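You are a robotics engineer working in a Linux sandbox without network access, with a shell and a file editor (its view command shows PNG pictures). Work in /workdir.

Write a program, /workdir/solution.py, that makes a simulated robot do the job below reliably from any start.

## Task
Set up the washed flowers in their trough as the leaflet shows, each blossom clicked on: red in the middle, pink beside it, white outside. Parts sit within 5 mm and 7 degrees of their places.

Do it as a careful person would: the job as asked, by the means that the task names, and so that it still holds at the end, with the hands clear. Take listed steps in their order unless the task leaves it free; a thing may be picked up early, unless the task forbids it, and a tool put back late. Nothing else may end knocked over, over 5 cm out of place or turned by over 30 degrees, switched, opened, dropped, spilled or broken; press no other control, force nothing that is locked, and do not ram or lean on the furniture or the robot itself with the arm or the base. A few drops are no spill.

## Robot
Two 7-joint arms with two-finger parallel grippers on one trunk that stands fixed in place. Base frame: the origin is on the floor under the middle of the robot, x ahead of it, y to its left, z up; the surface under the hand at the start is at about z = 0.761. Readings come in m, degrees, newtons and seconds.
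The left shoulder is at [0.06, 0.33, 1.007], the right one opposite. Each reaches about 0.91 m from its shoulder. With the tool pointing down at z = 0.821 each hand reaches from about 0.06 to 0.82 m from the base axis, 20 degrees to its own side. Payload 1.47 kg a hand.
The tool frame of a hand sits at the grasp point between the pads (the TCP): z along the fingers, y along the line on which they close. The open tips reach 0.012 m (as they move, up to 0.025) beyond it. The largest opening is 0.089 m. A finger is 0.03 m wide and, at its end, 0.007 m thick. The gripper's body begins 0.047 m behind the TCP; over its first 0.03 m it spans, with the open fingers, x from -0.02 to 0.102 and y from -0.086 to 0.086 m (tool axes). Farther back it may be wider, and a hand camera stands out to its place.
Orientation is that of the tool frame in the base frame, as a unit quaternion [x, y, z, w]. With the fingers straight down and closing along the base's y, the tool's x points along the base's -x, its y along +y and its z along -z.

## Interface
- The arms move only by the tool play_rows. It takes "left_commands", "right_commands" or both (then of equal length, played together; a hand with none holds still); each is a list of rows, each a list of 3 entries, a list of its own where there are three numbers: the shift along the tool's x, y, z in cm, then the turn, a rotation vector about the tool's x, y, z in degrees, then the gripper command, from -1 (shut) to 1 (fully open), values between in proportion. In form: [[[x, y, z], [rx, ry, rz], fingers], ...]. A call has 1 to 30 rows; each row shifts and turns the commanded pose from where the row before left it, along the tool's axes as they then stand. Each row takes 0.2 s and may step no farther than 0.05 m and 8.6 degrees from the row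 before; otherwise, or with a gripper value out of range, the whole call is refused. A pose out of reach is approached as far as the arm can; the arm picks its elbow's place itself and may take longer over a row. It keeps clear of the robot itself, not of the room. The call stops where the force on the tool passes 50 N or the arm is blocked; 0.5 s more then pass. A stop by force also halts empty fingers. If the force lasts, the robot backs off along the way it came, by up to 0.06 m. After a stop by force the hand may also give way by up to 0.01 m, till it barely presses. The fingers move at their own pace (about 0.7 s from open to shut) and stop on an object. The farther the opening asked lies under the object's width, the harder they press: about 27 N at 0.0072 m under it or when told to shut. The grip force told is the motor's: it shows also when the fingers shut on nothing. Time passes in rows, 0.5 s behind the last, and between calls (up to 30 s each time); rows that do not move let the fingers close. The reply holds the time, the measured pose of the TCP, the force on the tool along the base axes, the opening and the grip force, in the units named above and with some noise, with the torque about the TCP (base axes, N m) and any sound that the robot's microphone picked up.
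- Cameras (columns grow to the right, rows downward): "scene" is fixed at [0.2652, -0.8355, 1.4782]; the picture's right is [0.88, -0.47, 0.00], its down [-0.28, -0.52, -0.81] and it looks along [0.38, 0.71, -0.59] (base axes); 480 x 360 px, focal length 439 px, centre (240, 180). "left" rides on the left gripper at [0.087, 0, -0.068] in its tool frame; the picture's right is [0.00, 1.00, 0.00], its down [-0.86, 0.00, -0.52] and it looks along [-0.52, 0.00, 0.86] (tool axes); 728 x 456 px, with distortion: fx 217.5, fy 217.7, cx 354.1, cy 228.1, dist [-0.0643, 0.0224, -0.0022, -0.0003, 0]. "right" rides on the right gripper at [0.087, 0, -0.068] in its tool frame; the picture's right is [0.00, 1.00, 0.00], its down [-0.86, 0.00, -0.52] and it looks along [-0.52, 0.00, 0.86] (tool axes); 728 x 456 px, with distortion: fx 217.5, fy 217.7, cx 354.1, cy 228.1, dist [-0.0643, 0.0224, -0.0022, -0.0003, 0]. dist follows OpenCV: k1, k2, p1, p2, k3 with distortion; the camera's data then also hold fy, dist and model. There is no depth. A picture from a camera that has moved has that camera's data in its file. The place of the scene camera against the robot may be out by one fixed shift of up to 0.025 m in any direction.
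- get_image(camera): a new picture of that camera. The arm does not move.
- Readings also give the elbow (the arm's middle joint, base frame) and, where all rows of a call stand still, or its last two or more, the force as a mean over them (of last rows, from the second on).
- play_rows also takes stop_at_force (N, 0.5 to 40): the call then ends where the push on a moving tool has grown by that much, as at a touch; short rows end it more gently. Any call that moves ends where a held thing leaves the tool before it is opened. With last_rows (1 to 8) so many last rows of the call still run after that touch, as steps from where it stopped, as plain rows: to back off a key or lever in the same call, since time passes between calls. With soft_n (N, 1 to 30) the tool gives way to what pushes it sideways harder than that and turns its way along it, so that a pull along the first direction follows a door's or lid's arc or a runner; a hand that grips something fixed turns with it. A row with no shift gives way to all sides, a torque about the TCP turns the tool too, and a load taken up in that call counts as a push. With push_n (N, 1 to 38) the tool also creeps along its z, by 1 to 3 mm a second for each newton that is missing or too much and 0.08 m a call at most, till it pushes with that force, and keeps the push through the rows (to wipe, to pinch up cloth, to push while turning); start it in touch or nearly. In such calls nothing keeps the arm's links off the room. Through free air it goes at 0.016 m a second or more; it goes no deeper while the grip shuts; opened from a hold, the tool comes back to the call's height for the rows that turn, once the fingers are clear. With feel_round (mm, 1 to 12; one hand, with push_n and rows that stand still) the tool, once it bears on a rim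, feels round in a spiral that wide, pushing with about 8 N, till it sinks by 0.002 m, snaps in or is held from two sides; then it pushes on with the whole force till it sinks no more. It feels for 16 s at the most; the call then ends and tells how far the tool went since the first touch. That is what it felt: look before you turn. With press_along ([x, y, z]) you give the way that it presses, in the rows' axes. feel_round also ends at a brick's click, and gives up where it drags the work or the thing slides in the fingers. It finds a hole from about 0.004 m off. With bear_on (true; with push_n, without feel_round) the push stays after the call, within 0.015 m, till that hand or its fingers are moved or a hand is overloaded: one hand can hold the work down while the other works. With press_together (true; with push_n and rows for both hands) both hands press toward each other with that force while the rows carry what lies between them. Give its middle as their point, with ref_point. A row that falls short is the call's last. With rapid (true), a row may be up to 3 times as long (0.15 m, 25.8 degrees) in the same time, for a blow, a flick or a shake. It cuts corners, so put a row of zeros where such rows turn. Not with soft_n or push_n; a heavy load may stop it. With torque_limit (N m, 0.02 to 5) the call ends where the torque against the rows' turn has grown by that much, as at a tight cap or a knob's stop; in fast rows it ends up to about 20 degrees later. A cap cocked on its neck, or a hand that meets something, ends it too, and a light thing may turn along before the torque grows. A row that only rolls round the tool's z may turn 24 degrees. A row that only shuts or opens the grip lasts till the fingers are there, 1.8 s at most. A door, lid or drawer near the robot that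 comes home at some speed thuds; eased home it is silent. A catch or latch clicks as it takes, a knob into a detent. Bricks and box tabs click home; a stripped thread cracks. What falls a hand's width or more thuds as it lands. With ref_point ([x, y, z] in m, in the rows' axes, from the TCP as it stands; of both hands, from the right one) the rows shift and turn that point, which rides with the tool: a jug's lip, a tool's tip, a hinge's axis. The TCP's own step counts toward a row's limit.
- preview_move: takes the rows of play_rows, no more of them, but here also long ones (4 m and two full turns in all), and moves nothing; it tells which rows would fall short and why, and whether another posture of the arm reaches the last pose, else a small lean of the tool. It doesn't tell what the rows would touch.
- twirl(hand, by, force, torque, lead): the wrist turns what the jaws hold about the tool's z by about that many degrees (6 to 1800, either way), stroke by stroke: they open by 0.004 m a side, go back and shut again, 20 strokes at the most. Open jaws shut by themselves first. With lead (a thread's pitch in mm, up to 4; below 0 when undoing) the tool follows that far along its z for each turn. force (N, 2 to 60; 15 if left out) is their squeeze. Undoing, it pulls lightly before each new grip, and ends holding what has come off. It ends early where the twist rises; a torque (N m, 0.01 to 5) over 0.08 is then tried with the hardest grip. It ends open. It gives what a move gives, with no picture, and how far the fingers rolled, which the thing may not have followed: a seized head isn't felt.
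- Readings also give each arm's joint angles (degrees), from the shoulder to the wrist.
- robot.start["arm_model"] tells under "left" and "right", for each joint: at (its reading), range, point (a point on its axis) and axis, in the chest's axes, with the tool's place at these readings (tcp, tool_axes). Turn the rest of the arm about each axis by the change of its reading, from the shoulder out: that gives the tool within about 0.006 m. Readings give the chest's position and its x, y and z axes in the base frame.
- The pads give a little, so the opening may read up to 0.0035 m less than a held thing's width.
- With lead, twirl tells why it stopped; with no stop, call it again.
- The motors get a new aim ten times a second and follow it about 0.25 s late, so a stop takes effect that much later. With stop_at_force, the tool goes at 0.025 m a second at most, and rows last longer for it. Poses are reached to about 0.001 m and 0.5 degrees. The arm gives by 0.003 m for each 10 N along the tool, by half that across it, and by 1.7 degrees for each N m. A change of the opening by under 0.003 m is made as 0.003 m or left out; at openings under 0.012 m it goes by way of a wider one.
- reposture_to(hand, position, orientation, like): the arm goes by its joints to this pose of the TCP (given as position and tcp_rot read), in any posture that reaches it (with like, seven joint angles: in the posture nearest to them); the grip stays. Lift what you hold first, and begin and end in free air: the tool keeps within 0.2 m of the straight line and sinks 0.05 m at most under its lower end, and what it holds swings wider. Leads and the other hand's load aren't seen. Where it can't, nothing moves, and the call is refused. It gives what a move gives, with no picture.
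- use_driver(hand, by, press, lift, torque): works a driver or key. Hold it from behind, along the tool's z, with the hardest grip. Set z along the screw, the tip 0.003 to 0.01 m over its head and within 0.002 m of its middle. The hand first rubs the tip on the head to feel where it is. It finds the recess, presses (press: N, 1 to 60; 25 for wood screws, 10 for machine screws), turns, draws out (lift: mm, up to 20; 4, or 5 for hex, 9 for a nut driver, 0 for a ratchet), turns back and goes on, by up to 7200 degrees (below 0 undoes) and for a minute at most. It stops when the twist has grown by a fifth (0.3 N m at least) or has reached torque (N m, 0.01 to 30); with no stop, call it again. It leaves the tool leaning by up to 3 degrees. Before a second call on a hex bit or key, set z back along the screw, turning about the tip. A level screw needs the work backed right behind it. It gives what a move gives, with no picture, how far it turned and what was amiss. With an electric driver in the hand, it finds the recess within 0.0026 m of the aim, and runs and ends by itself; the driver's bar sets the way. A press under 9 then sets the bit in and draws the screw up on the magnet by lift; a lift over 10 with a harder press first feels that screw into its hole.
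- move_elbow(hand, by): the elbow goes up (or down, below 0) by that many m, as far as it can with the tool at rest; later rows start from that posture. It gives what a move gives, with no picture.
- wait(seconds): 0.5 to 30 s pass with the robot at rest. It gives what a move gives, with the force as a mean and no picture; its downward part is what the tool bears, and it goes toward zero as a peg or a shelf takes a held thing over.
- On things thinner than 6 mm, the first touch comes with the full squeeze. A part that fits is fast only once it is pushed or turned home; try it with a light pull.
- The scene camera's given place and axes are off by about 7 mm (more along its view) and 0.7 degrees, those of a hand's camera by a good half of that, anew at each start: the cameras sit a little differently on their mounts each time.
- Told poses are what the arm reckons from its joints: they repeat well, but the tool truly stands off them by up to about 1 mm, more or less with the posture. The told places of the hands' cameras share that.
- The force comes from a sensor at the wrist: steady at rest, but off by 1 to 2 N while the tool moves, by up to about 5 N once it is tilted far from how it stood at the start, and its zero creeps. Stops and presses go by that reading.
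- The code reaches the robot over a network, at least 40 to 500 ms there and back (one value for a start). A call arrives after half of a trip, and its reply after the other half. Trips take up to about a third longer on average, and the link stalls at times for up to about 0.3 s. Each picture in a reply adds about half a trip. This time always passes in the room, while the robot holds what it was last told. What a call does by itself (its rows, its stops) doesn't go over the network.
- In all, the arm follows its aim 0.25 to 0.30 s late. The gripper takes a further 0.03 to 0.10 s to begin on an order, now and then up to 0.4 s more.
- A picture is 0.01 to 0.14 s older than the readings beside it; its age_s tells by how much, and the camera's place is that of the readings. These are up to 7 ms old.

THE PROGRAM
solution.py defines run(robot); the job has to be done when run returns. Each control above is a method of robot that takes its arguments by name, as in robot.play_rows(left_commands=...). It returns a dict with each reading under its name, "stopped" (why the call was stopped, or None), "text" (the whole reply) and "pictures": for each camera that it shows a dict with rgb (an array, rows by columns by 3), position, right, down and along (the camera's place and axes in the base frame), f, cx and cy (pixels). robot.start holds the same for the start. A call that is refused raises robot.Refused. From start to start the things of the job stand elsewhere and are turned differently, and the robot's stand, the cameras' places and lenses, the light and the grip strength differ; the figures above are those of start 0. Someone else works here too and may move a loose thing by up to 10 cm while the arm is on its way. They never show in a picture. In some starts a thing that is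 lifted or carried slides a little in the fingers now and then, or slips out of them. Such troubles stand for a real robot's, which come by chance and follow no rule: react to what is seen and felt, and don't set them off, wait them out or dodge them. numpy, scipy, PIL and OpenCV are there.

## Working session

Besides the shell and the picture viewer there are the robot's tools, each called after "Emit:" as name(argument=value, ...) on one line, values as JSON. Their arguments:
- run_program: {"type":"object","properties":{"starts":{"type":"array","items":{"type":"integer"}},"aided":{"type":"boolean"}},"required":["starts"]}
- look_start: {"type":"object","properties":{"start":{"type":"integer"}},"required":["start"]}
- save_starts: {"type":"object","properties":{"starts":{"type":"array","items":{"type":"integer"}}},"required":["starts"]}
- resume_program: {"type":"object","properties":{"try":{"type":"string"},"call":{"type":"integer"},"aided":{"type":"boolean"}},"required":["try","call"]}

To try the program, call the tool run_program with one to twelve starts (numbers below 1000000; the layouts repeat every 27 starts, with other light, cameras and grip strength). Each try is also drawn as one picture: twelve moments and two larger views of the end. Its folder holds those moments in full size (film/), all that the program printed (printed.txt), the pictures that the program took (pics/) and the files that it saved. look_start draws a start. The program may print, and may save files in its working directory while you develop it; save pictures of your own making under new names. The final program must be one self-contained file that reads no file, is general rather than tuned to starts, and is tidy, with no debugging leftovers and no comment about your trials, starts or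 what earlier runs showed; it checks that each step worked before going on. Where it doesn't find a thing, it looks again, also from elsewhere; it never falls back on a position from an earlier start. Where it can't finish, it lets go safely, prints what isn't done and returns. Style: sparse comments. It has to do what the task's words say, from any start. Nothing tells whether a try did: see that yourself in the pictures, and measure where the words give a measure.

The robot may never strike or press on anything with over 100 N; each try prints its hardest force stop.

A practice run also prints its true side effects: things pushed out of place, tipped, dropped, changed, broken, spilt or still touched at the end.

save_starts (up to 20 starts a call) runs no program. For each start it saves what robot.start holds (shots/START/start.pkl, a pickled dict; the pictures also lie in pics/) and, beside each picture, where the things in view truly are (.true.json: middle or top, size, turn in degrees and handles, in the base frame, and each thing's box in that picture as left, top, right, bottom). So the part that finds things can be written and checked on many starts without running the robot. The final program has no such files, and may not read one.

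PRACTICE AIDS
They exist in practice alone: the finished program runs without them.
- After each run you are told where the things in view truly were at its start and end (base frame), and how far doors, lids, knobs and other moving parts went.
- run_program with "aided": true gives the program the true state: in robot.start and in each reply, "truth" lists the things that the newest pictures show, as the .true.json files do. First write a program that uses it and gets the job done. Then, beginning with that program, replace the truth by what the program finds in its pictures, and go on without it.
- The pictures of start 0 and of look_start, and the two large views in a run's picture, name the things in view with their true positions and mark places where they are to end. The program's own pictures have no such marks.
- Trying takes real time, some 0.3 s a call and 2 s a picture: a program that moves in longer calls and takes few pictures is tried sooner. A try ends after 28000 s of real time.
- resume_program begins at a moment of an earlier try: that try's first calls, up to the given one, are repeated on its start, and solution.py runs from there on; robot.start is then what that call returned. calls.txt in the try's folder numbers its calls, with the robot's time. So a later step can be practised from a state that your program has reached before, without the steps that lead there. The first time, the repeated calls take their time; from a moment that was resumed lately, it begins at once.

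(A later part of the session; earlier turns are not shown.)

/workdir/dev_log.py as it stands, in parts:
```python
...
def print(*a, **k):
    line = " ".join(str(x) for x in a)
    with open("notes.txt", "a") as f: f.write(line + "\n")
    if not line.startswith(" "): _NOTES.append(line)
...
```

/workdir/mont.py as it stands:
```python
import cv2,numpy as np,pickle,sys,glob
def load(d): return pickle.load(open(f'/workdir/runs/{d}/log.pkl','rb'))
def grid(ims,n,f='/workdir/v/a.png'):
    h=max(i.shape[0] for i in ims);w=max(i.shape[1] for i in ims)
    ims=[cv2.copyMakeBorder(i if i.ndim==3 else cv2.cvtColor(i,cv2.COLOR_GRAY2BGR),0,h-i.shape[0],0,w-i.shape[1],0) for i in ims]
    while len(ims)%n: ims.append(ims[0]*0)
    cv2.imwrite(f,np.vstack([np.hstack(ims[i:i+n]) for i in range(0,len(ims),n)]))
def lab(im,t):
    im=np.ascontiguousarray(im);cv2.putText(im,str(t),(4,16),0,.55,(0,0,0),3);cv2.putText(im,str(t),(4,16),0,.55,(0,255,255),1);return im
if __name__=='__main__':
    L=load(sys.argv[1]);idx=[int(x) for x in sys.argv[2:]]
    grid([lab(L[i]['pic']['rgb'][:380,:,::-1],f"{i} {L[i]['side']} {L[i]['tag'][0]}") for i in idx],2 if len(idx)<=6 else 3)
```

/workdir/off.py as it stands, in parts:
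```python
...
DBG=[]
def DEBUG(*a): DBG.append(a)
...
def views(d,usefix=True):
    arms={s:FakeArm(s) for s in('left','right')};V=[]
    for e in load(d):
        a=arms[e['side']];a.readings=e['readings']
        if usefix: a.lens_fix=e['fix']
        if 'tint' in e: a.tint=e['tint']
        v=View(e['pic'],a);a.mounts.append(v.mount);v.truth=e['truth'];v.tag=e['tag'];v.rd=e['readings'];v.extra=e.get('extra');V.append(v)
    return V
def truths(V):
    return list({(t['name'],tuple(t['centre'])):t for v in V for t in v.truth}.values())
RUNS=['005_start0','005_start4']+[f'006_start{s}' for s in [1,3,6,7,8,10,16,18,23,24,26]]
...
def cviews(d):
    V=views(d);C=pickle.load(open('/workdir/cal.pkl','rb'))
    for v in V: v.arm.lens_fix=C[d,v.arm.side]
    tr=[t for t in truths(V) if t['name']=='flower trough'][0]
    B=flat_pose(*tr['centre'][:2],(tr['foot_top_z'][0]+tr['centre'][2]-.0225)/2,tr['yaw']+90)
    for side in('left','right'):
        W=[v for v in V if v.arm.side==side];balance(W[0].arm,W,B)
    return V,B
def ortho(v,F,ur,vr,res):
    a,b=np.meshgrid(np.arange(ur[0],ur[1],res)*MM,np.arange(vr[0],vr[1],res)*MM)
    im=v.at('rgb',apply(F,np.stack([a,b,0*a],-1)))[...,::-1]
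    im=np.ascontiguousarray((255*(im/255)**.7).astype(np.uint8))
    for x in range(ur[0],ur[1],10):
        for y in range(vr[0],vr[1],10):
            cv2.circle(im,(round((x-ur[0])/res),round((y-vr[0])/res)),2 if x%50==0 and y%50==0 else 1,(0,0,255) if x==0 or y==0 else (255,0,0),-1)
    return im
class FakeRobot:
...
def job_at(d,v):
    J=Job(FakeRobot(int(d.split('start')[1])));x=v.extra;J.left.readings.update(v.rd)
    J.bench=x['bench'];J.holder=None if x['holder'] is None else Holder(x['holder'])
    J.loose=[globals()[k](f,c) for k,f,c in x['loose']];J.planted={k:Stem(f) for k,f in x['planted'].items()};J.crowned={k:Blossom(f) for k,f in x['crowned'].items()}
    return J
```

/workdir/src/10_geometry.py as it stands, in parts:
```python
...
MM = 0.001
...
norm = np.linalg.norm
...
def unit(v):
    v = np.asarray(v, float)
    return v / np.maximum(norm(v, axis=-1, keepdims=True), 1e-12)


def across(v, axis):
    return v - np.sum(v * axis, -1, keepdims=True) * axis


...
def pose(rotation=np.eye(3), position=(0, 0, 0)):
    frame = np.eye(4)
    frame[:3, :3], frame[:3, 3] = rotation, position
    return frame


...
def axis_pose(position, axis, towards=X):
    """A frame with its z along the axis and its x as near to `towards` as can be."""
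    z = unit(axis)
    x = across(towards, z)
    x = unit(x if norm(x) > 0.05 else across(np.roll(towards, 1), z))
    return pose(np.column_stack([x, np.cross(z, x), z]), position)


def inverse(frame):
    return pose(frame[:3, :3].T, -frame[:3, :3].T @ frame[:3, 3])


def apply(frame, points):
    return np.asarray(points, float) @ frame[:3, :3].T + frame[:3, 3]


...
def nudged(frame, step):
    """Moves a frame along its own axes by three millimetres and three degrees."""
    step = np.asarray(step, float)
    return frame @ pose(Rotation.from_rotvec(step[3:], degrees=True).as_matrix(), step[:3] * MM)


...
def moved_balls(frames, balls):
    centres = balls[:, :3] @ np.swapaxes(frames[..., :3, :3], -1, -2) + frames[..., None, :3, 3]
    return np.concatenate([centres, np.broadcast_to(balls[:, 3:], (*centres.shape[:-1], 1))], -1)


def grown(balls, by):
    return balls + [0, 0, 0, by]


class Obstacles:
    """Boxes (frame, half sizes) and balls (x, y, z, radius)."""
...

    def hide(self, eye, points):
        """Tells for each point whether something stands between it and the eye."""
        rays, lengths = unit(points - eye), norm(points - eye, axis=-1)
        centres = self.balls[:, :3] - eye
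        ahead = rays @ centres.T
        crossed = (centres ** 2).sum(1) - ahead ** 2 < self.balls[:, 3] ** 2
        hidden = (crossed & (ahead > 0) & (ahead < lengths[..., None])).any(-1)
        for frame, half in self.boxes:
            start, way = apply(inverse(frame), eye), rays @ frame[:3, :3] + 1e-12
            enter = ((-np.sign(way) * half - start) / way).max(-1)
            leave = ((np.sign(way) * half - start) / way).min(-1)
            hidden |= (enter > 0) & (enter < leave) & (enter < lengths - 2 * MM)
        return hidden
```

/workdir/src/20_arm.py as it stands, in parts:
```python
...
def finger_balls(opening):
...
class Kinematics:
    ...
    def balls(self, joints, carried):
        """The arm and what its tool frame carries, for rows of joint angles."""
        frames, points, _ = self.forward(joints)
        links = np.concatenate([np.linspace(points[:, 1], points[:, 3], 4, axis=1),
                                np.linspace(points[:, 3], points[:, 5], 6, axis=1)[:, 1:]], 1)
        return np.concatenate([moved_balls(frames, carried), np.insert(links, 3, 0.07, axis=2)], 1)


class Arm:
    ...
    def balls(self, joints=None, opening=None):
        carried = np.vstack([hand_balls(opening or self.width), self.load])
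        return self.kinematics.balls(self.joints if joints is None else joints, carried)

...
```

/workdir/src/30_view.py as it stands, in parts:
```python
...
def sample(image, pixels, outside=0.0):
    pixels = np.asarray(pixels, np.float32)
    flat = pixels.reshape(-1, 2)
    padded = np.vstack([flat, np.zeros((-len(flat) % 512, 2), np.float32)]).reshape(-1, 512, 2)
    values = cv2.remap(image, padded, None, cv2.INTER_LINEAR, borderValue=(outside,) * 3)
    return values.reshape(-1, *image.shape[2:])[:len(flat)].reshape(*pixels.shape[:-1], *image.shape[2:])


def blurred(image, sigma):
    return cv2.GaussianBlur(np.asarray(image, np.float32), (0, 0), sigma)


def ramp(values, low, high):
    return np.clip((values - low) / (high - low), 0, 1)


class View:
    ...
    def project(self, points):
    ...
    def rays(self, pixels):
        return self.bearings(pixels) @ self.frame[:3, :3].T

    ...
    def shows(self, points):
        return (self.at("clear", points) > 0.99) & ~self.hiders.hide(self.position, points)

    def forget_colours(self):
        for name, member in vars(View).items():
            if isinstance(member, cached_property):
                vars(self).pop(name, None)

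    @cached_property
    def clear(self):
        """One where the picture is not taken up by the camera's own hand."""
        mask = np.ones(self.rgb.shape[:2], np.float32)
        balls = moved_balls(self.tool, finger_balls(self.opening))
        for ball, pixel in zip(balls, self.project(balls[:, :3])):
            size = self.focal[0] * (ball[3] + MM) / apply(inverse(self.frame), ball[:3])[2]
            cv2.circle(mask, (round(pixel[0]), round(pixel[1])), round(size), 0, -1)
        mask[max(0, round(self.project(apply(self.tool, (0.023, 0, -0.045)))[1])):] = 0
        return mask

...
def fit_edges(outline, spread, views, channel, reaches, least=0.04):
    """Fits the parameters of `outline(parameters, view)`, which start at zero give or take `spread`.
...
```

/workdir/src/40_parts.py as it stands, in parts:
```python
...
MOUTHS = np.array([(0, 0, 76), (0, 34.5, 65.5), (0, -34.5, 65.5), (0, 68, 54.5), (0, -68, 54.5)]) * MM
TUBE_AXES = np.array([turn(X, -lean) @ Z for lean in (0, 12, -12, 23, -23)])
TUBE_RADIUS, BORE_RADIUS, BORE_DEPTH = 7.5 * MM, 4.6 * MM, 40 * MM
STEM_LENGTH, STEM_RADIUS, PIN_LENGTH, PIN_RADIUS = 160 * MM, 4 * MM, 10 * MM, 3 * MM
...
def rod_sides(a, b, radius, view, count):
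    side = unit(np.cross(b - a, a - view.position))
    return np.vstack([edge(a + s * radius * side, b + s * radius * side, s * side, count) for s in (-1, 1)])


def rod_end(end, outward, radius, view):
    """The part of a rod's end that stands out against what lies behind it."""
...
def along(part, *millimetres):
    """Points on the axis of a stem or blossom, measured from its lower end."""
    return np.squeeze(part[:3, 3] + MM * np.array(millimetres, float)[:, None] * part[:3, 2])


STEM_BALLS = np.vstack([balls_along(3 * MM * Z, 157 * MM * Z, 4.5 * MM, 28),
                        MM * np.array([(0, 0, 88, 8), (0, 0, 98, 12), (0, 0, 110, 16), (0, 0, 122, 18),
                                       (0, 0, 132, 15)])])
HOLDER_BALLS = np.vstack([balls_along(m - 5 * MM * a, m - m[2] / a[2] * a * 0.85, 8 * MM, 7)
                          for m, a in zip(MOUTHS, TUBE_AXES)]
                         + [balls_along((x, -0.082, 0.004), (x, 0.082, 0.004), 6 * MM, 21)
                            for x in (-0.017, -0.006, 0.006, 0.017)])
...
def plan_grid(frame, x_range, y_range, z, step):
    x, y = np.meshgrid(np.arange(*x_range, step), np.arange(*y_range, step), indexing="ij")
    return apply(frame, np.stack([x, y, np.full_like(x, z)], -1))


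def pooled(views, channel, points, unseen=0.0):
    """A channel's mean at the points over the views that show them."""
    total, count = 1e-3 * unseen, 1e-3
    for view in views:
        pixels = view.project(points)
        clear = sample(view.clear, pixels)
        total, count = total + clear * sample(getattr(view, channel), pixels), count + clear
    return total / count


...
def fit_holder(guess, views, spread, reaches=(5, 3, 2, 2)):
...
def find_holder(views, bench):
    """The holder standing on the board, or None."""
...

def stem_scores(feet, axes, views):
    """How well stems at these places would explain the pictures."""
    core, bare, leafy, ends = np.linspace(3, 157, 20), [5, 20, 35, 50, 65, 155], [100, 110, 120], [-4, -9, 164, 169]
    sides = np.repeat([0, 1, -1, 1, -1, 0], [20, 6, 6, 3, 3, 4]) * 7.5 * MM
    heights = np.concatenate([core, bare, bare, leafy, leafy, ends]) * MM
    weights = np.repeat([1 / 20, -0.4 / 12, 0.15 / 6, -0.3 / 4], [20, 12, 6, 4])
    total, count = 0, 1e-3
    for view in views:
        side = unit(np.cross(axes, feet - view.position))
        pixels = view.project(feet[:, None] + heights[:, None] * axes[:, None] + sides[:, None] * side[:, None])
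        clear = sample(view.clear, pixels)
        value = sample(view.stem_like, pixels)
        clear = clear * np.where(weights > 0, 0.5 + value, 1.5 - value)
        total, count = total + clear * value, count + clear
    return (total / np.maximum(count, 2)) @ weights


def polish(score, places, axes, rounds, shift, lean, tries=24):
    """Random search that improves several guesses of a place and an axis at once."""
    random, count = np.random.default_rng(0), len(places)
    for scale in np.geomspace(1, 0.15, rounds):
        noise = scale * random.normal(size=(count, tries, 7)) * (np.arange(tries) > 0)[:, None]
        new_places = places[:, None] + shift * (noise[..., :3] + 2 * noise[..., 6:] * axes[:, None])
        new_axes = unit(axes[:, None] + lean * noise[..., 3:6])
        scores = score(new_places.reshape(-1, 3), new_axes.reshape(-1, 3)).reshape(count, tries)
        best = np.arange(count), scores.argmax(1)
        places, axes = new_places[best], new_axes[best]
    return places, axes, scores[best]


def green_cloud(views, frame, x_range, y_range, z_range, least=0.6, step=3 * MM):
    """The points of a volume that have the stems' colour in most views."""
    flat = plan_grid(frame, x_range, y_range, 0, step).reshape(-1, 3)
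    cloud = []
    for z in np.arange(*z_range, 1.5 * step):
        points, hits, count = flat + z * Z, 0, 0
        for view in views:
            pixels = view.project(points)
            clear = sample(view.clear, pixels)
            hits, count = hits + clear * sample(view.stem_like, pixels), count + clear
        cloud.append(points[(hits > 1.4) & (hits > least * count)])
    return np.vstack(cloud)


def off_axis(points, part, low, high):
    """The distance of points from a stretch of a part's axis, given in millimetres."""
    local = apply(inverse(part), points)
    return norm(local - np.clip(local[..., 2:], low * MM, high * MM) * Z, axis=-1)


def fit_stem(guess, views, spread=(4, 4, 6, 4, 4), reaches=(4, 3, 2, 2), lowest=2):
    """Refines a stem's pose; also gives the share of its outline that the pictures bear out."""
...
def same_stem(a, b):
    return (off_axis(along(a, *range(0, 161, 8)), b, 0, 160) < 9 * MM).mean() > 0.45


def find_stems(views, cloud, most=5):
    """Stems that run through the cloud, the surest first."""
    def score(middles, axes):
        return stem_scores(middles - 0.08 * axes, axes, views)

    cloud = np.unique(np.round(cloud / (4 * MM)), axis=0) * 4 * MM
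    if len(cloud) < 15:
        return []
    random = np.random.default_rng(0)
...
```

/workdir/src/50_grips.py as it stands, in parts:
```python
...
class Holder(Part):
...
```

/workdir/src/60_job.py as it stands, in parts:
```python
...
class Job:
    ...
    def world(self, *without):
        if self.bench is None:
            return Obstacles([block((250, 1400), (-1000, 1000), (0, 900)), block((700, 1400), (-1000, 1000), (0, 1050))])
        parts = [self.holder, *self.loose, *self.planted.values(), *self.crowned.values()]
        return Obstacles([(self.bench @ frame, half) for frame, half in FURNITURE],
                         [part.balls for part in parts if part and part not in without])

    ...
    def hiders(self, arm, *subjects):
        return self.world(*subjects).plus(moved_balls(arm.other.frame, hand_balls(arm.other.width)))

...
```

View /workdir/v/a.png

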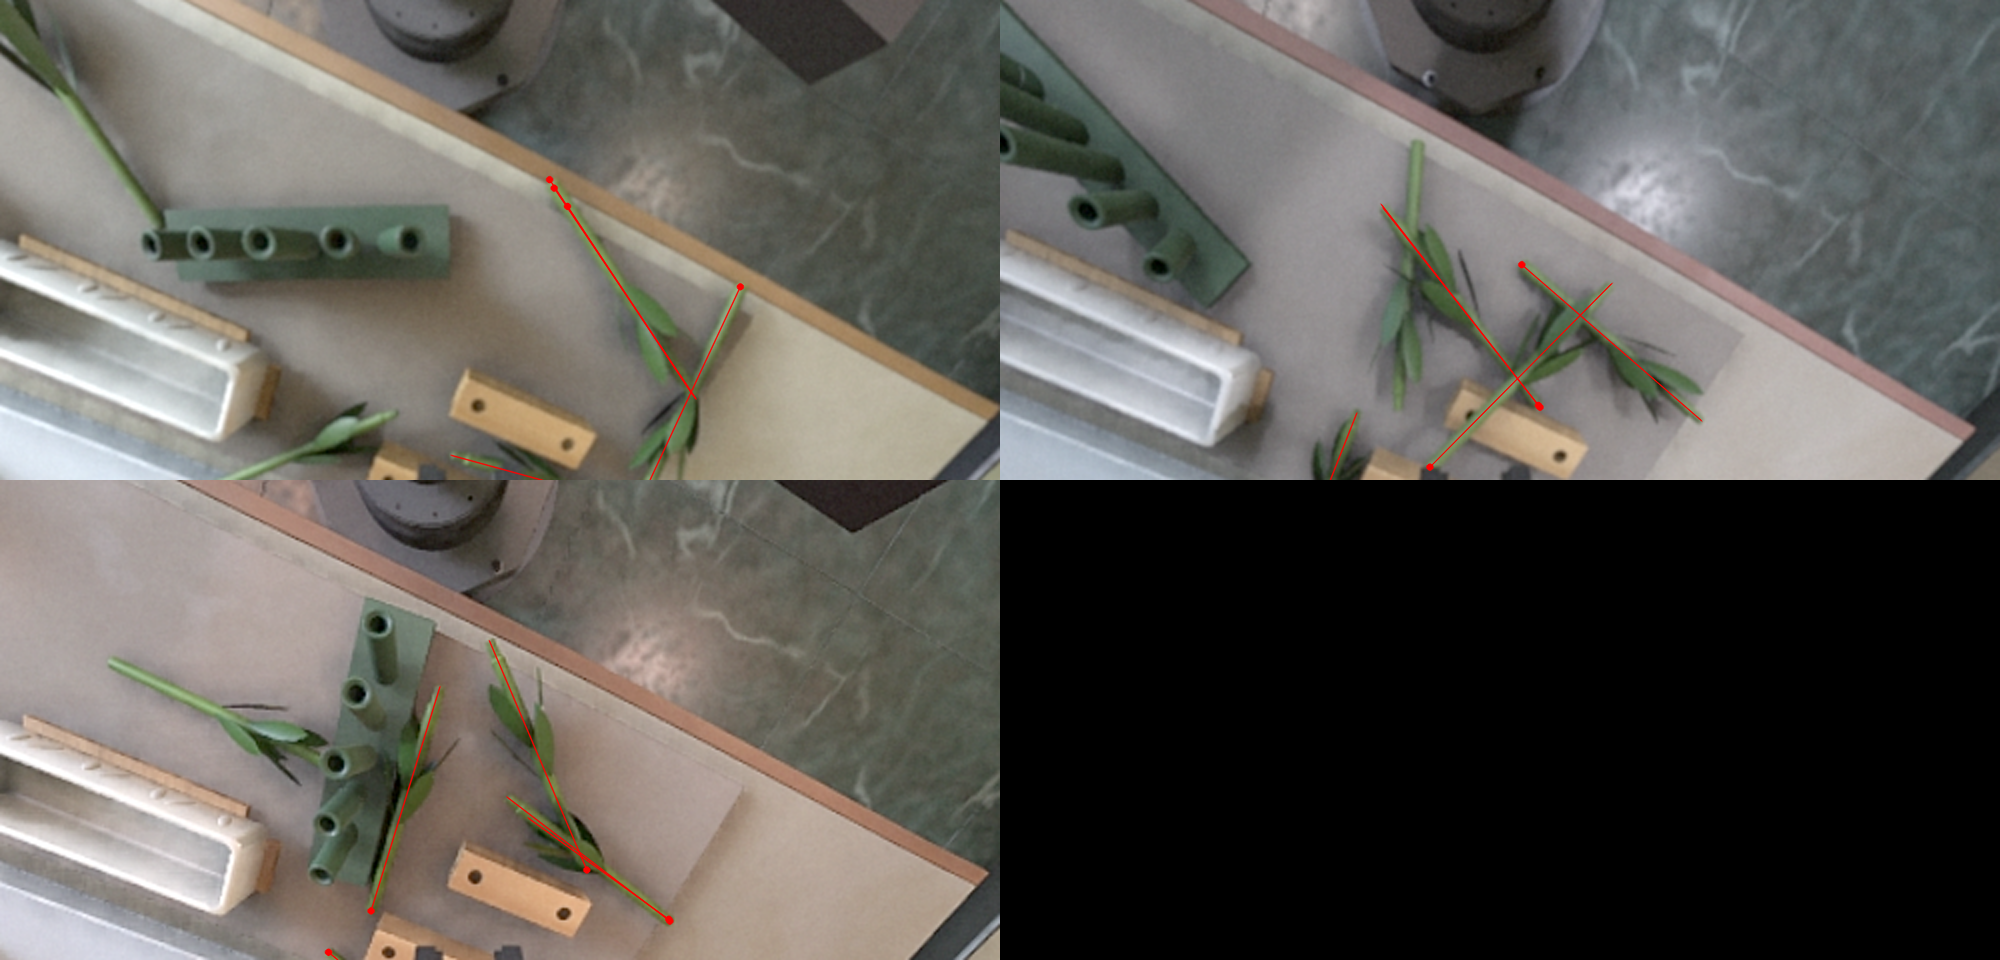

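```bash
cd /workdir && python3 - <<'E'
s=open('src/10_geometry.py').read()
i=s.index("    def hide(")
s=s[:i]+'''    def ranges(self, eye, rays):
        """How far each ray gets from the eye."""
        centres = self.balls[:, :3] - eye
        ahead = rays.astype(np.float32) @ centres.T.astype(np.float32)
        grazing = np.sqrt(np.abs((centres ** 2).sum(1) - self.balls[:, 3] ** 2))
        ranges = np.where(ahead > grazing, ahead, 9).min(-1, initial=9)
        for frame, half in self.boxes:
            start, way = apply(inverse(frame), eye), frame[:3, :3].T @ rays.reshape(-1, 3).T + 1e-12
            middle, spread = -start[:, None] / way, half[:, None] / np.abs(way)
            enter, leave = (middle - spread).max(0), (middle + spread).min(0)
            ranges = np.minimum(ranges, np.where((enter > 0) & (enter < leave), enter, 9).reshape(ranges.shape))
        return ranges

    def hide(self, eye, points):
        return self.ranges(eye, unit(points - eye)) < norm(points - eye, axis=-1) - 4 * MM


'''
open('src/10_geometry.py','w').write(s)

s=open('src/30_view.py').read()
s=s.replace('''    @cached_property
    def light(self):''','''    def room(self, solids):
        """For each pixel, how far the camera sees before one of the solids or its own hand."""
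        height, width = self.clear.shape
        pixels = np.stack(np.meshgrid(np.arange(1.5, width, 4), np.arange(1.5, height, 4)), -1)
        ranges = solids.ranges(self.position, self.rays(pixels)).reshape(pixels.shape[:2])
        return cv2.resize(np.minimum(ranges, 0.6).astype(np.float32), (width, height)) * self.clear

    def blot(self, image, balls):
        for ball, pixel in zip(balls, self.project(balls[:, :3])):
            size = self.focal[0] * ball[3] / max(apply(inverse(self.frame), ball[:3])[2], 0.01)
            cv2.circle(image, (round(pixel[0]), round(pixel[1])), round(size), 0, -1)

    @cached_property
    def light(self):''')
i=s.index("        balls = moved_balls(self.tool");j=s.index("        mask[max(0")
s=s[:i]+"        self.blot(mask, moved_balls(self.tool, grown(finger_balls(self.opening), MM)))\n"+s[j:]
open('src/30_view.py','w').write(s)

s=open('src/40_parts.py').read()
s=s.replace("def stem_scores(feet, axes, views):","def stem_scores(middles, axes, rooms):")
s=s.replace("leafy, leafy, ends]) * MM","leafy, leafy, ends]) * MM - STEM_LENGTH / 2")
i=s.index("    for view in views:\n        side = unit(np.cross(axes");j=s.index("def polish")
s=s[:i]+'''    for view, room in rooms.items():
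        side = unit(np.cross(axes, middles - view.position))
        points = middles[:, None] + heights[:, None] * axes[:, None] + sides[:, None] * side[:, None]
        value, seen = sighted(view, room, "stem_like", points)
        seen = seen * np.where(weights > 0, 0.7 + value / 2, 1.2 - value / 2)
        total, count = total + seen * value, count + seen
    return (total / np.maximum(count, 2)) @ weights


'''+s[j:]
s=s.replace("def stem_scores(",'''def sighted(view, room, channel, points):
    """A channel's values at the points, and whether the view has room to see them."""
    pixels = view.project(points)
    return sample(getattr(view, channel), pixels), sample(room, pixels) > norm(points - view.position, axis=-1) - 4 * MM


def stem_scores(''')
i=s.index("def green_cloud");j=s.index("def off_axis")
s=s[:i]+'''def cloud_of(channel, rooms, floor, heights):
    """The points over a floor grid at which most views find the channel high."""
    cloud = []
    for z in heights:
        points, hits, count = floor.reshape(-1, 3) + z * Z, 0, 0
        for view, room in rooms.items():
            value, seen = sighted(view, room, channel, points)
            hits, count = hits + seen * value, count + seen
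        cloud.append(points[(hits > 1.4) & (hits > 0.62 * count)])
    return np.vstack(cloud)


'''+s[j:]
i=s.index("def find_stems")
s=s[:i]+'''def stem_guesses(rooms, cloud, random):
    """Stems that would run through the cloud, each with its score."""
    def score(middles, axes):
        return stem_scores(middles, axes, rooms)

    a, b = cloud[random.integers(len(cloud), size=(2, 40000))]
    fitting = np.flatnonzero(np.abs(norm(b - a, axis=1) - 0.1) < 0.06)[:2500]
    if len(fitting) < 10:
        return []
    a, b = a[fitting], b[fitting]
    axes = unit(b - a)
    middles = (a + b) / 2 + axes * ((STEM_LENGTH - norm(b - a, axis=1)) * random.uniform(-0.5, 0.5, len(a)))[:, None]
    scores, picks = score(middles, axes), []
    for _ in range(6):
        best = scores.argmax()
        picks.append(best)
        scores[(norm(middles - middles[best], axis=1) < 0.015) & (np.abs(axes @ axes[best]) > 0.97)] = -1
    middles, axes, scores = polish(score, np.vstack([middles[picks]] * 2), np.vstack([axes[picks], -axes[picks]]),
                                   16, 3 * MM, 0.05)
    return [(scores[i], axis_pose(middles[i] - STEM_LENGTH / 2 * axes[i], axes[i])) for i in np.argsort(-scores)]


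def find_stems(rooms, cloud, most):
    """Takes the surest stem out of the pictures, then the next surest."""
    rooms = {view: room.copy() for view, room in rooms.items()}
    random, stems = np.random.default_rng(0), []
    for _ in range(most + 2):
        if len(stems) == most or len(cloud) < 15:
            break
        for score, guess in stem_guesses(rooms, cloud, random)[:4]:
            stem, support = fit_stem(guess, list(rooms)) if score > 0.62 else (None, 0)
            DEBUG(score, support, stem)
            if support > 0.4 and not any(same_stem(stem, other) for other in stems):
                stems.append(stem)
                cloud = cloud[off_axis(cloud, stem, 0, 160) > 8 * MM]
                for view, room in rooms.items():
                    view.blot(room, moved_balls(stem, STEM_BALLS))
                break
    return stems


'''
open('src/40_parts.py','w').write(s)
E
cat > t_st2.py <<'E'
from off import *
for d in RUNS+['007_start1','007_start3','007_start7']:
    if d[:3]=='007':
        V=views(d);B=V[18].extra['bench'];W=[V[i] for i in (0,1,4,5,6,7,8,9,10,13,17)];V=V[:18]
    else: V,B=cviews(d);W=[V[1]]+V[4:11]+V[14:17]
    T=truths(V);t0=time.time();J=Job(FakeRobot(0));J.bench=B;J.loose=[Holder(find_holder(W,B))]
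    rooms={v:v.room(J.world()) for v in W};t1=time.time()
    DBG.clear();cl=cloud_of('stem_like',rooms,plan_grid(B,(-.3,.2),(-.25,.56),0,.004),np.r_[-4:50:5,55:170:12]*MM);t2=time.time();S=find_stems(rooms,cl,5)
    C=np.array([t['centre'] for t in T if 'leafy' in t['name']])
    print(d,len(S),len(cl),[(None if g[2] is None else round(norm(C-along(g[2],80),axis=1).min()*1e3),round(float(g[0]),2),round(float(g[1]),2)) for g in DBG][:9],np.diff([t0,t1,t2,time.time()]).round(1))
E
python3 t_st2.py
```

```text
005_start0 5 1439 [(1, 1.06, 0.85), (2, 1.0, 0.66), (1, 1.01, 0.73), (1, 0.94, 0.66), (0, 0.85, 0.79)] [1.5 0.4 2.3]
005_start4 5 2248 [(1, 1.03, 0.81), (1, 1.03, 0.78), (1, 0.95, 0.92), (1, 0.89, 0.7), (2, 0.83, 0.54)] [1.5 0.4 2.2]
006_start1 5 2263 [(2, 1.06, 0.85), (2, 1.05, 0.73), (1, 1.04, 0.75), (1, 0.98, 0.85), (3, 0.97, 0.73)] [1.5 0.4 2.2]
006_start3 5 1616 [(2, 1.05, 0.6), (2, 1.01, 0.67), (1, 0.92, 0.68), (1, 0.84, 0.72), (1, 0.63, 0.71)] [1.5 0.4 2.3]
006_start6 4 2032 [(2, 1.07, 0.81), (2, 1.05, 0.81), (1, 1.02, 0.65), (2, 0.96, 0.5), (3, 0.8, 0.29), (20, 0.76, 0.22), (7, 0.75, 0.26), (7, 0.75, 0.26), (14, 0.82, 0.24)] [1.6 0.4 4.8]
006_start7 5 3043 [(0, 1.11, 0.86), (1, 1.05, 0.94), (0, 1.03, 0.63), (1, 0.96, 0.81), (14, 0.89, 0.4), (8, 0.87, 0.44)] [1.6 0.4 2.4]
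006_start8 5 3058 [(1, 1.09, 0.76), (1, 1.07, 0.77), (1, 1.11, 0.76), (0, 1.06, 0.81), (2, 1.02, 0.82)] [1.6 0.4 2.3]
006_start10 5 2681 [(1, 1.08, 0.85), (1, 1.06, 0.91), (1, 0.97, 0.69), (4, 1.02, 0.41), (1, 0.84, 0.75)] [1.6 0.4 2.7]
006_start16 5 2736 [(2, 1.09, 0.76), (1, 1.08, 0.9), (1, 1.06, 0.76), (1, 1.04, 0.76), (1, 0.9, 0.9)] [1.9 0.5 2.7]
006_start18 5 2590 [(2, 1.06, 0.89), (2, 1.05, 0.71), (2, 1.02, 0.61), (0, 1.02, 0.83), (0, 0.83, 0.8)] [1.9 0.5 2.7]
006_start23 5 2633 [(1, 1.07, 0.79), (1, 1.08, 0.71), (1, 1.03, 0.89), (1, 1.02, 0.6), (1, 1.02, 0.77)] [1.8 0.4 2.6]
006_start24 5 1226 [(1, 0.97, 0.87), (1, 0.94, 0.87), (1, 0.89, 0.75), (1, 0.87, 0.83), (1, 0.85, 0.89)] [1.8 0.5 2.7]
006_start26 5 1546 [(2, 1.03, 0.59), (3, 1.02, 0.67), (3, 1.02, 0.76), (1, 0.99, 0.66), (1, 0.91, 0.84)] [1.9 0.5 2.6]
007_start1 5 2065 [(2, 1.07, 0.87), (2, 1.04, 0.69), (1, 1.0, 0.67), (1, 0.99, 0.82), (1, 0.93, 0.71)] [1.8 0.5 2.6]
007_start3 5 1765 [(1, 1.04, 0.61), (1, 1.01, 0.69), (1, 0.96, 0.7), (1, 0.87, 0.7), (1, 0.7, 0.66)] [1.7 0.5 2.7]
007_start7 5 3070 [(0, 1.09, 0.86), (1, 1.05, 0.96), (0, 1.03, 0.64), (1, 0.91, 0.63), (1, 0.89, 0.78)] [1.9 0.5 2.7]
```

```bash
cd /workdir && cat > t_dim.py <<'E'
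from off import *
R={0:[],1:[],2:[]};PL=[]
for d in ('007_start1','007_start3','007_start7'):
  V=views(d)
  for side in ('left','right'):
    W=[]
    for v in V[23:45]:
        if v.arm.side==side and norm(v.position-v.extra['holder'][:3,3])<.3:
            J=job_at(d,v);v.hiders=J.hiders(getattr(J,side),J.holder);W.append(v)
    H,s=fit_holder(V[25].extra['holder'],W,[2,2,2,.3,.3,1]);out=[]
    for k in range(5):
        F=H@axis_pose(MOUTHS[k],TUBE_AXES[k])
        def ol(p,v):
            f=nudged(F,[*p[:5],0]);return np.vstack([rod_sides(*along(f,-35,-2),TUBE_RADIUS+p[5]*MM,v,12),rod_end(f[:3,3],f[:3,2],TUBE_RADIUS+p[5]*MM,v)])
        sol=Obstacles(balls=[moved_balls(H,HOLDER_BALLS)]);sh={}
        for v in W:
            e=ol(np.zeros(6),v);b=e[:,0]+.0035*unit(across(e[:,2],unit(e[:,0]-v.position)));sh[v]=v.shows(e[:,0])&~sol.hide(v.position,2*b-v.position)
        p,seen=fit_edges(lambda p,v:ol(p,v)[sh[v]],[3,3,3,3,3,2],W,'dark',(4,3,2,2))
        f=inverse(H)@nudged(F,[*p[:5],0]);out.append([f[1,3]*1e3,f[2,3]*1e3,np.degrees(np.arcsin(f[1,2])),7.5+p[5]])
    o=np.array(out);print(d,side,len(W),o[0],(o[1]+o[2]*[-1,1,-1,1])/2,(o[3]+o[4]*[-1,1,-1,1])/2)
for d,ii in (('007_start7',(49,50,51,60,61)),('007_start3',(49,50,60,61))):
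  V=views(d);ims=[]
  for i in ii:
    v=V[i];S=v.extra['planted'][int(i>56)];c=along(S,160);F=axis_pose(c,S[:3,2],v.position-c);F=F@pose(np.array([Y,Z,X]).T)
    ims.append(ortho(v,F,(-30,30),(-30,70),.17)[::-1])
  if '7_start7' in d: I=ims
grid(I+ims,5)
E
python3 t_dim.py
```

```text
007_start1 left 5 [-0.45 75.86 -0.03  7.67] [34.36 66.27 10.9   7.35] [68.32 54.73 22.69  7.18]
007_start1 right 4 [ 0.13 74.7   0.01  7.65] [34.4  65.7  11.18  7.65] [67.98 55.02 22.35  7.23]
007_start3 left 11 [-0.15 75.69  0.19  7.18] [34.87 65.8  11.34  7.65] [67.59 54.74 23.49  7.27]
007_start3 right 7 [-0.14 75.69 -0.12  7.43] [34.38 64.96 11.18  7.5 ] [68.66 54.31 22.99  7.21]
007_start7 left 14 [-0.24 75.75 -0.5   7.24] [34.54 65.87 11.28  7.85] [68.71 54.89 22.1   7.81]
007_start7 right 7 [ 0.34 75.22  1.75  7.8 ] [34.75 65.92 11.24  7.76] [68.32 55.37 21.94  6.9 ]
```

View /workdir/v/a.png

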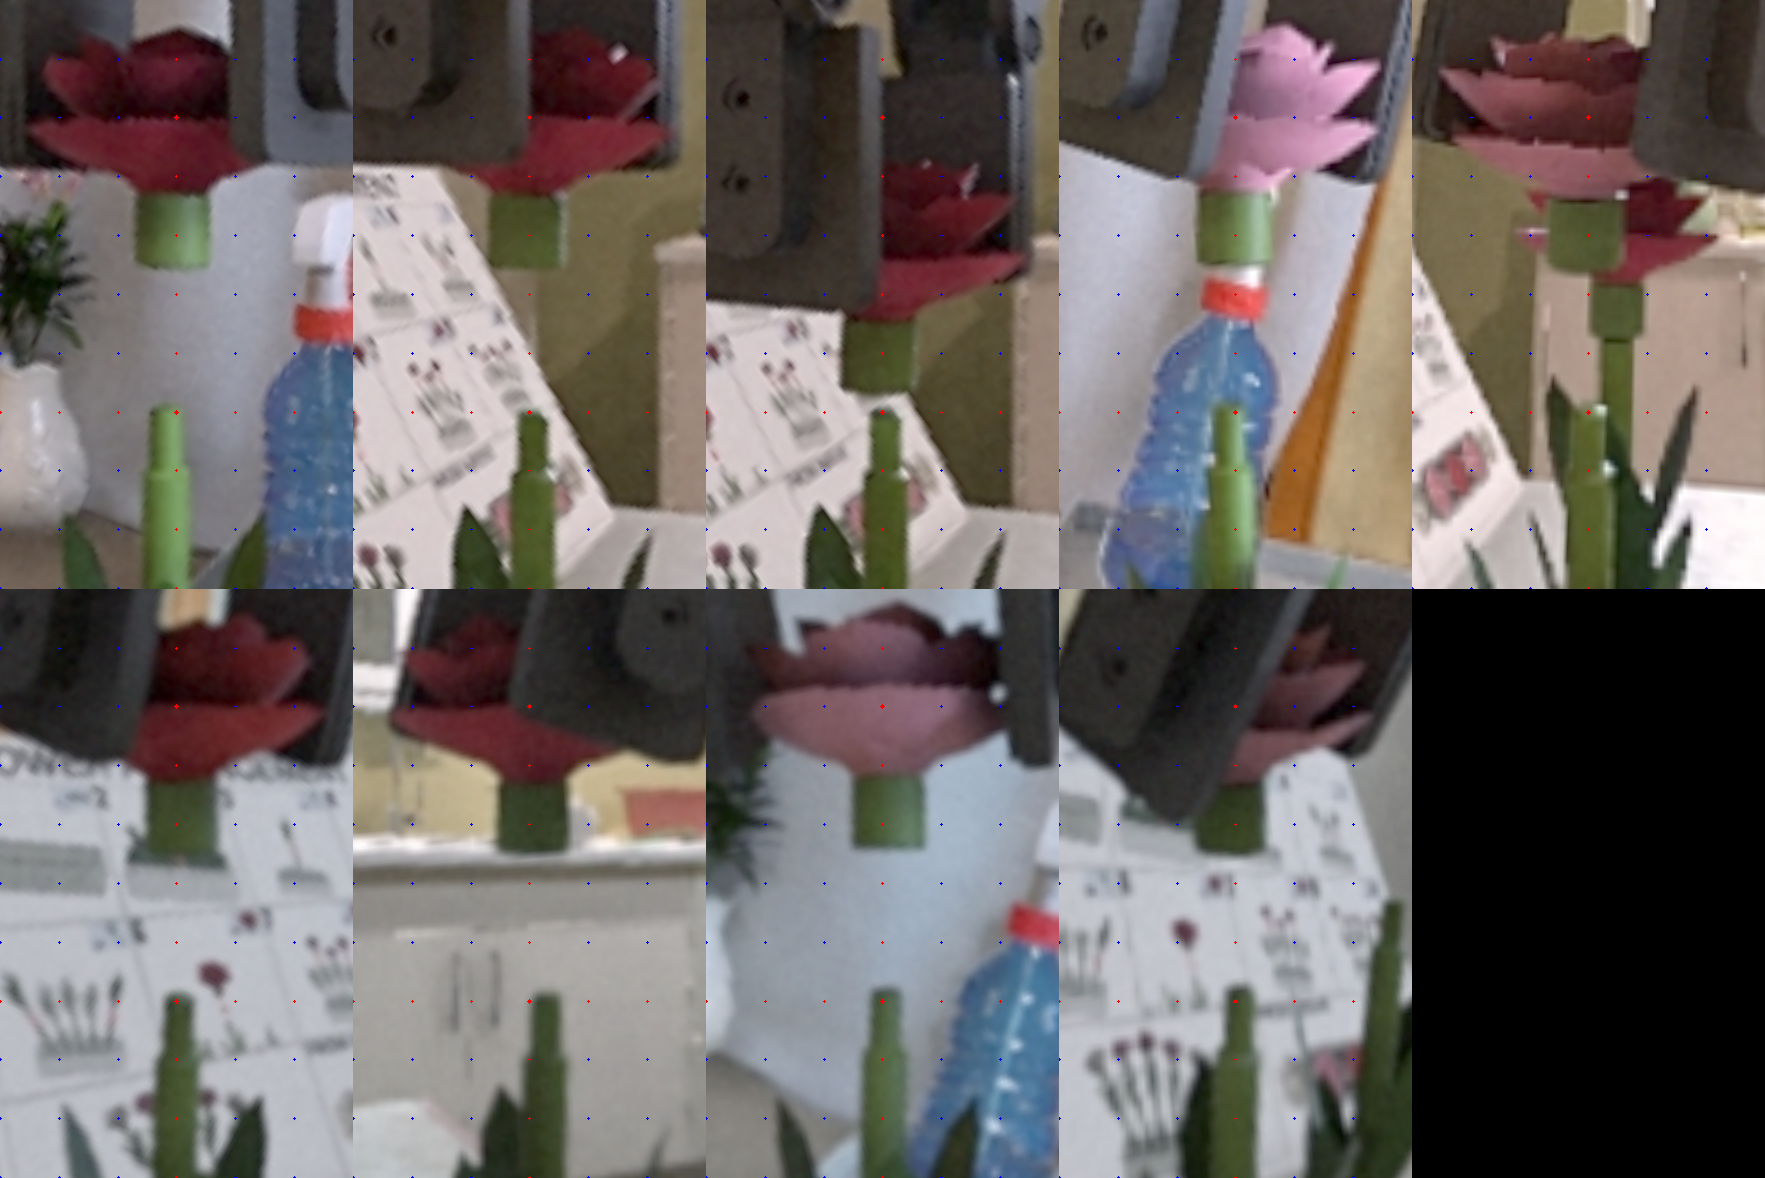

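```bash
cd /workdir && cat > t1.py <<'E'
from off import *
ims=[]
for d in ['006_start23','006_start10','005_start4','006_start16']:
    V,B=cviews(d)
    for i in (16,18):
        v=V[i];g=blurred(v.light,.7)-blurred(v.light,3);e=blurred(np.abs(g),2.5)
        spots = apply(B, [(x, y, 0) for x in np.linspace(-0.17, 0.05, 15) for y in np.linspace(-0.36, 0.36, 45)])
        n=np.median(sample(e,v.project(spots))[v.shows(spots)]);T=[t for t in truths(V) if 'blossom' in t['name']]
        print(d,i,round(n,4),np.percentile(e,15).round(4),[(t['name'][0],round(float(sample(e,v.project(t['centre']+.008*Z))),3),round(float(sample(blurred(v.green,3),v.project(t['centre']+.008*Z))),2)) for t in T])
        ims+=[lab(v.rgb[20:260,160:580,::-1].astype(np.uint8),d),np.dstack([ramp(e,0.012,.03),v.stem_like,ramp(-v.green,.05,.15)])[20:260,160:580].__mul__(255).astype(np.uint8)]
grid(ims,4)
E
python3 t1.py
```

```text
Traceback (most recent call last):
  File "/workdir/t1.py", line 9, in <module>
    print(d,i,round(n,4),np.percentile(e,15).round(4),[(t['name'][0],round(float(sample(e,v.project(t['centre']+.008*Z))),3),round(float(sample(blurred(v.green,3),v.project(t['centre']+.008*Z))),2)) for t in T])
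                                                                                 ~~~~~~^^^^^^^^^^^^^^^^^^^^^^^^^^^^^^^^^
  File "/workdir/src/30_view.py", line 8, in sample
    return values.reshape(-1, *image.shape[2:])[:len(flat)].reshape(*pixels.shape[:-1], *image.shape[2:])
           ~~~~~~~~~~~~~~~~~~~~~~~~~~~~~~~~~~~~~~~~~~~~~~~~~~~~~~~~^^^^^^^^^^^^^^^^^^^^^^^^^^^^^^^^^^^^^^
TypeError: reshape() takes exactly 1 argument (0 given)
```

View /workdir/v/a.png

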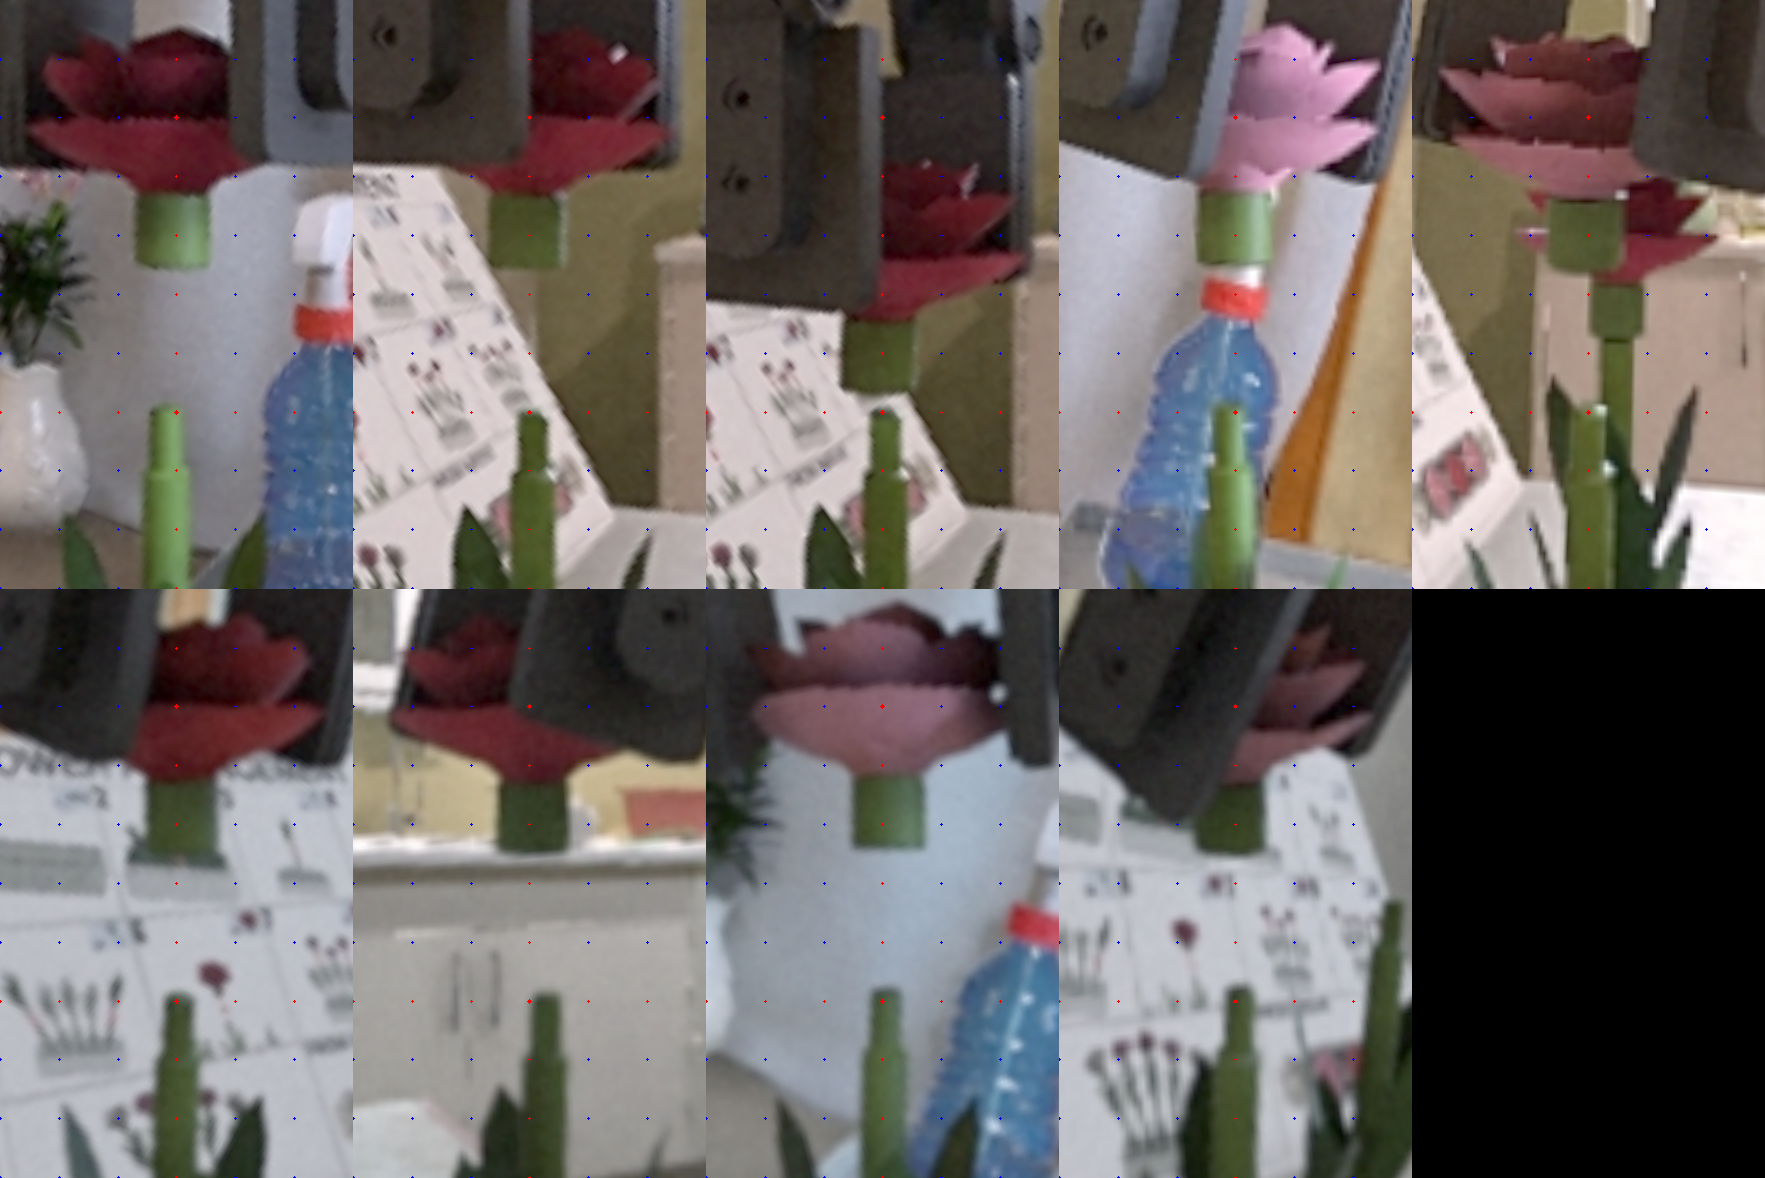

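```bash
cd /workdir && sed -i 's/\.reshape(\*pixels.shape\[:-1\], \*image.shape\[2:\])/.reshape(pixels.shape[:-1] + image.shape[2:])/' src/30_view.py && rm v/a.png && python3 t1.py
```

```text
006_start23 16 0.0125 0.0025 [('w', 0.057, 0.0), ('p', 0.048, -0.46), ('r', 0.073, -0.6), ('p', 0.091, -0.4), ('w', 0.076, 0.0)]
006_start23 18 0.0164 0.0026 [('w', 0.124, 0.0), ('p', 0.118, -0.42), ('r', 0.074, -0.53), ('p', 0.091, -0.38), ('w', 0.103, -0.0)]
006_start10 16 0.0117 0.0044 [('w', 0.056, 0.0), ('p', 0.033, -0.38), ('r', 0.065, -0.56), ('p', 0.159, -0.37), ('w', 0.029, 0.0)]
006_start10 18 0.0121 0.0038 [('w', 0.087, 0.01), ('p', 0.111, -0.41), ('r', 0.113, -0.49), ('p', 0.14, -0.36), ('w', 0.099, 0.0)]
005_start4 16 0.0127 0.0047 [('w', 0.119, 0.01), ('p', 0.047, -0.4), ('r', 0.08, -0.64), ('p', 0.066, -0.39), ('w', 0.047, 0.0)]
005_start4 18 0.0164 0.0045 [('w', 0.135, -0.0), ('p', 0.096, -0.39), ('r', 0.131, -0.65), ('p', 0.123, -0.41), ('w', 0.095, 0.0)]
006_start16 16 0.0078 0.0038 [('w', 0.035, -0.01), ('p', 0.018, -0.38), ('r', 0.08, -0.65), ('p', 0.016, -0.37), ('w', 0.02, 0.01)]
006_start16 18 0.0112 0.0038 [('w', 0.09, 0.0), ('p', 0.056, -0.37), ('r', 0.085, -0.65), ('p', 0.047, -0.35), ('w', 0.081, 0.0)]
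```

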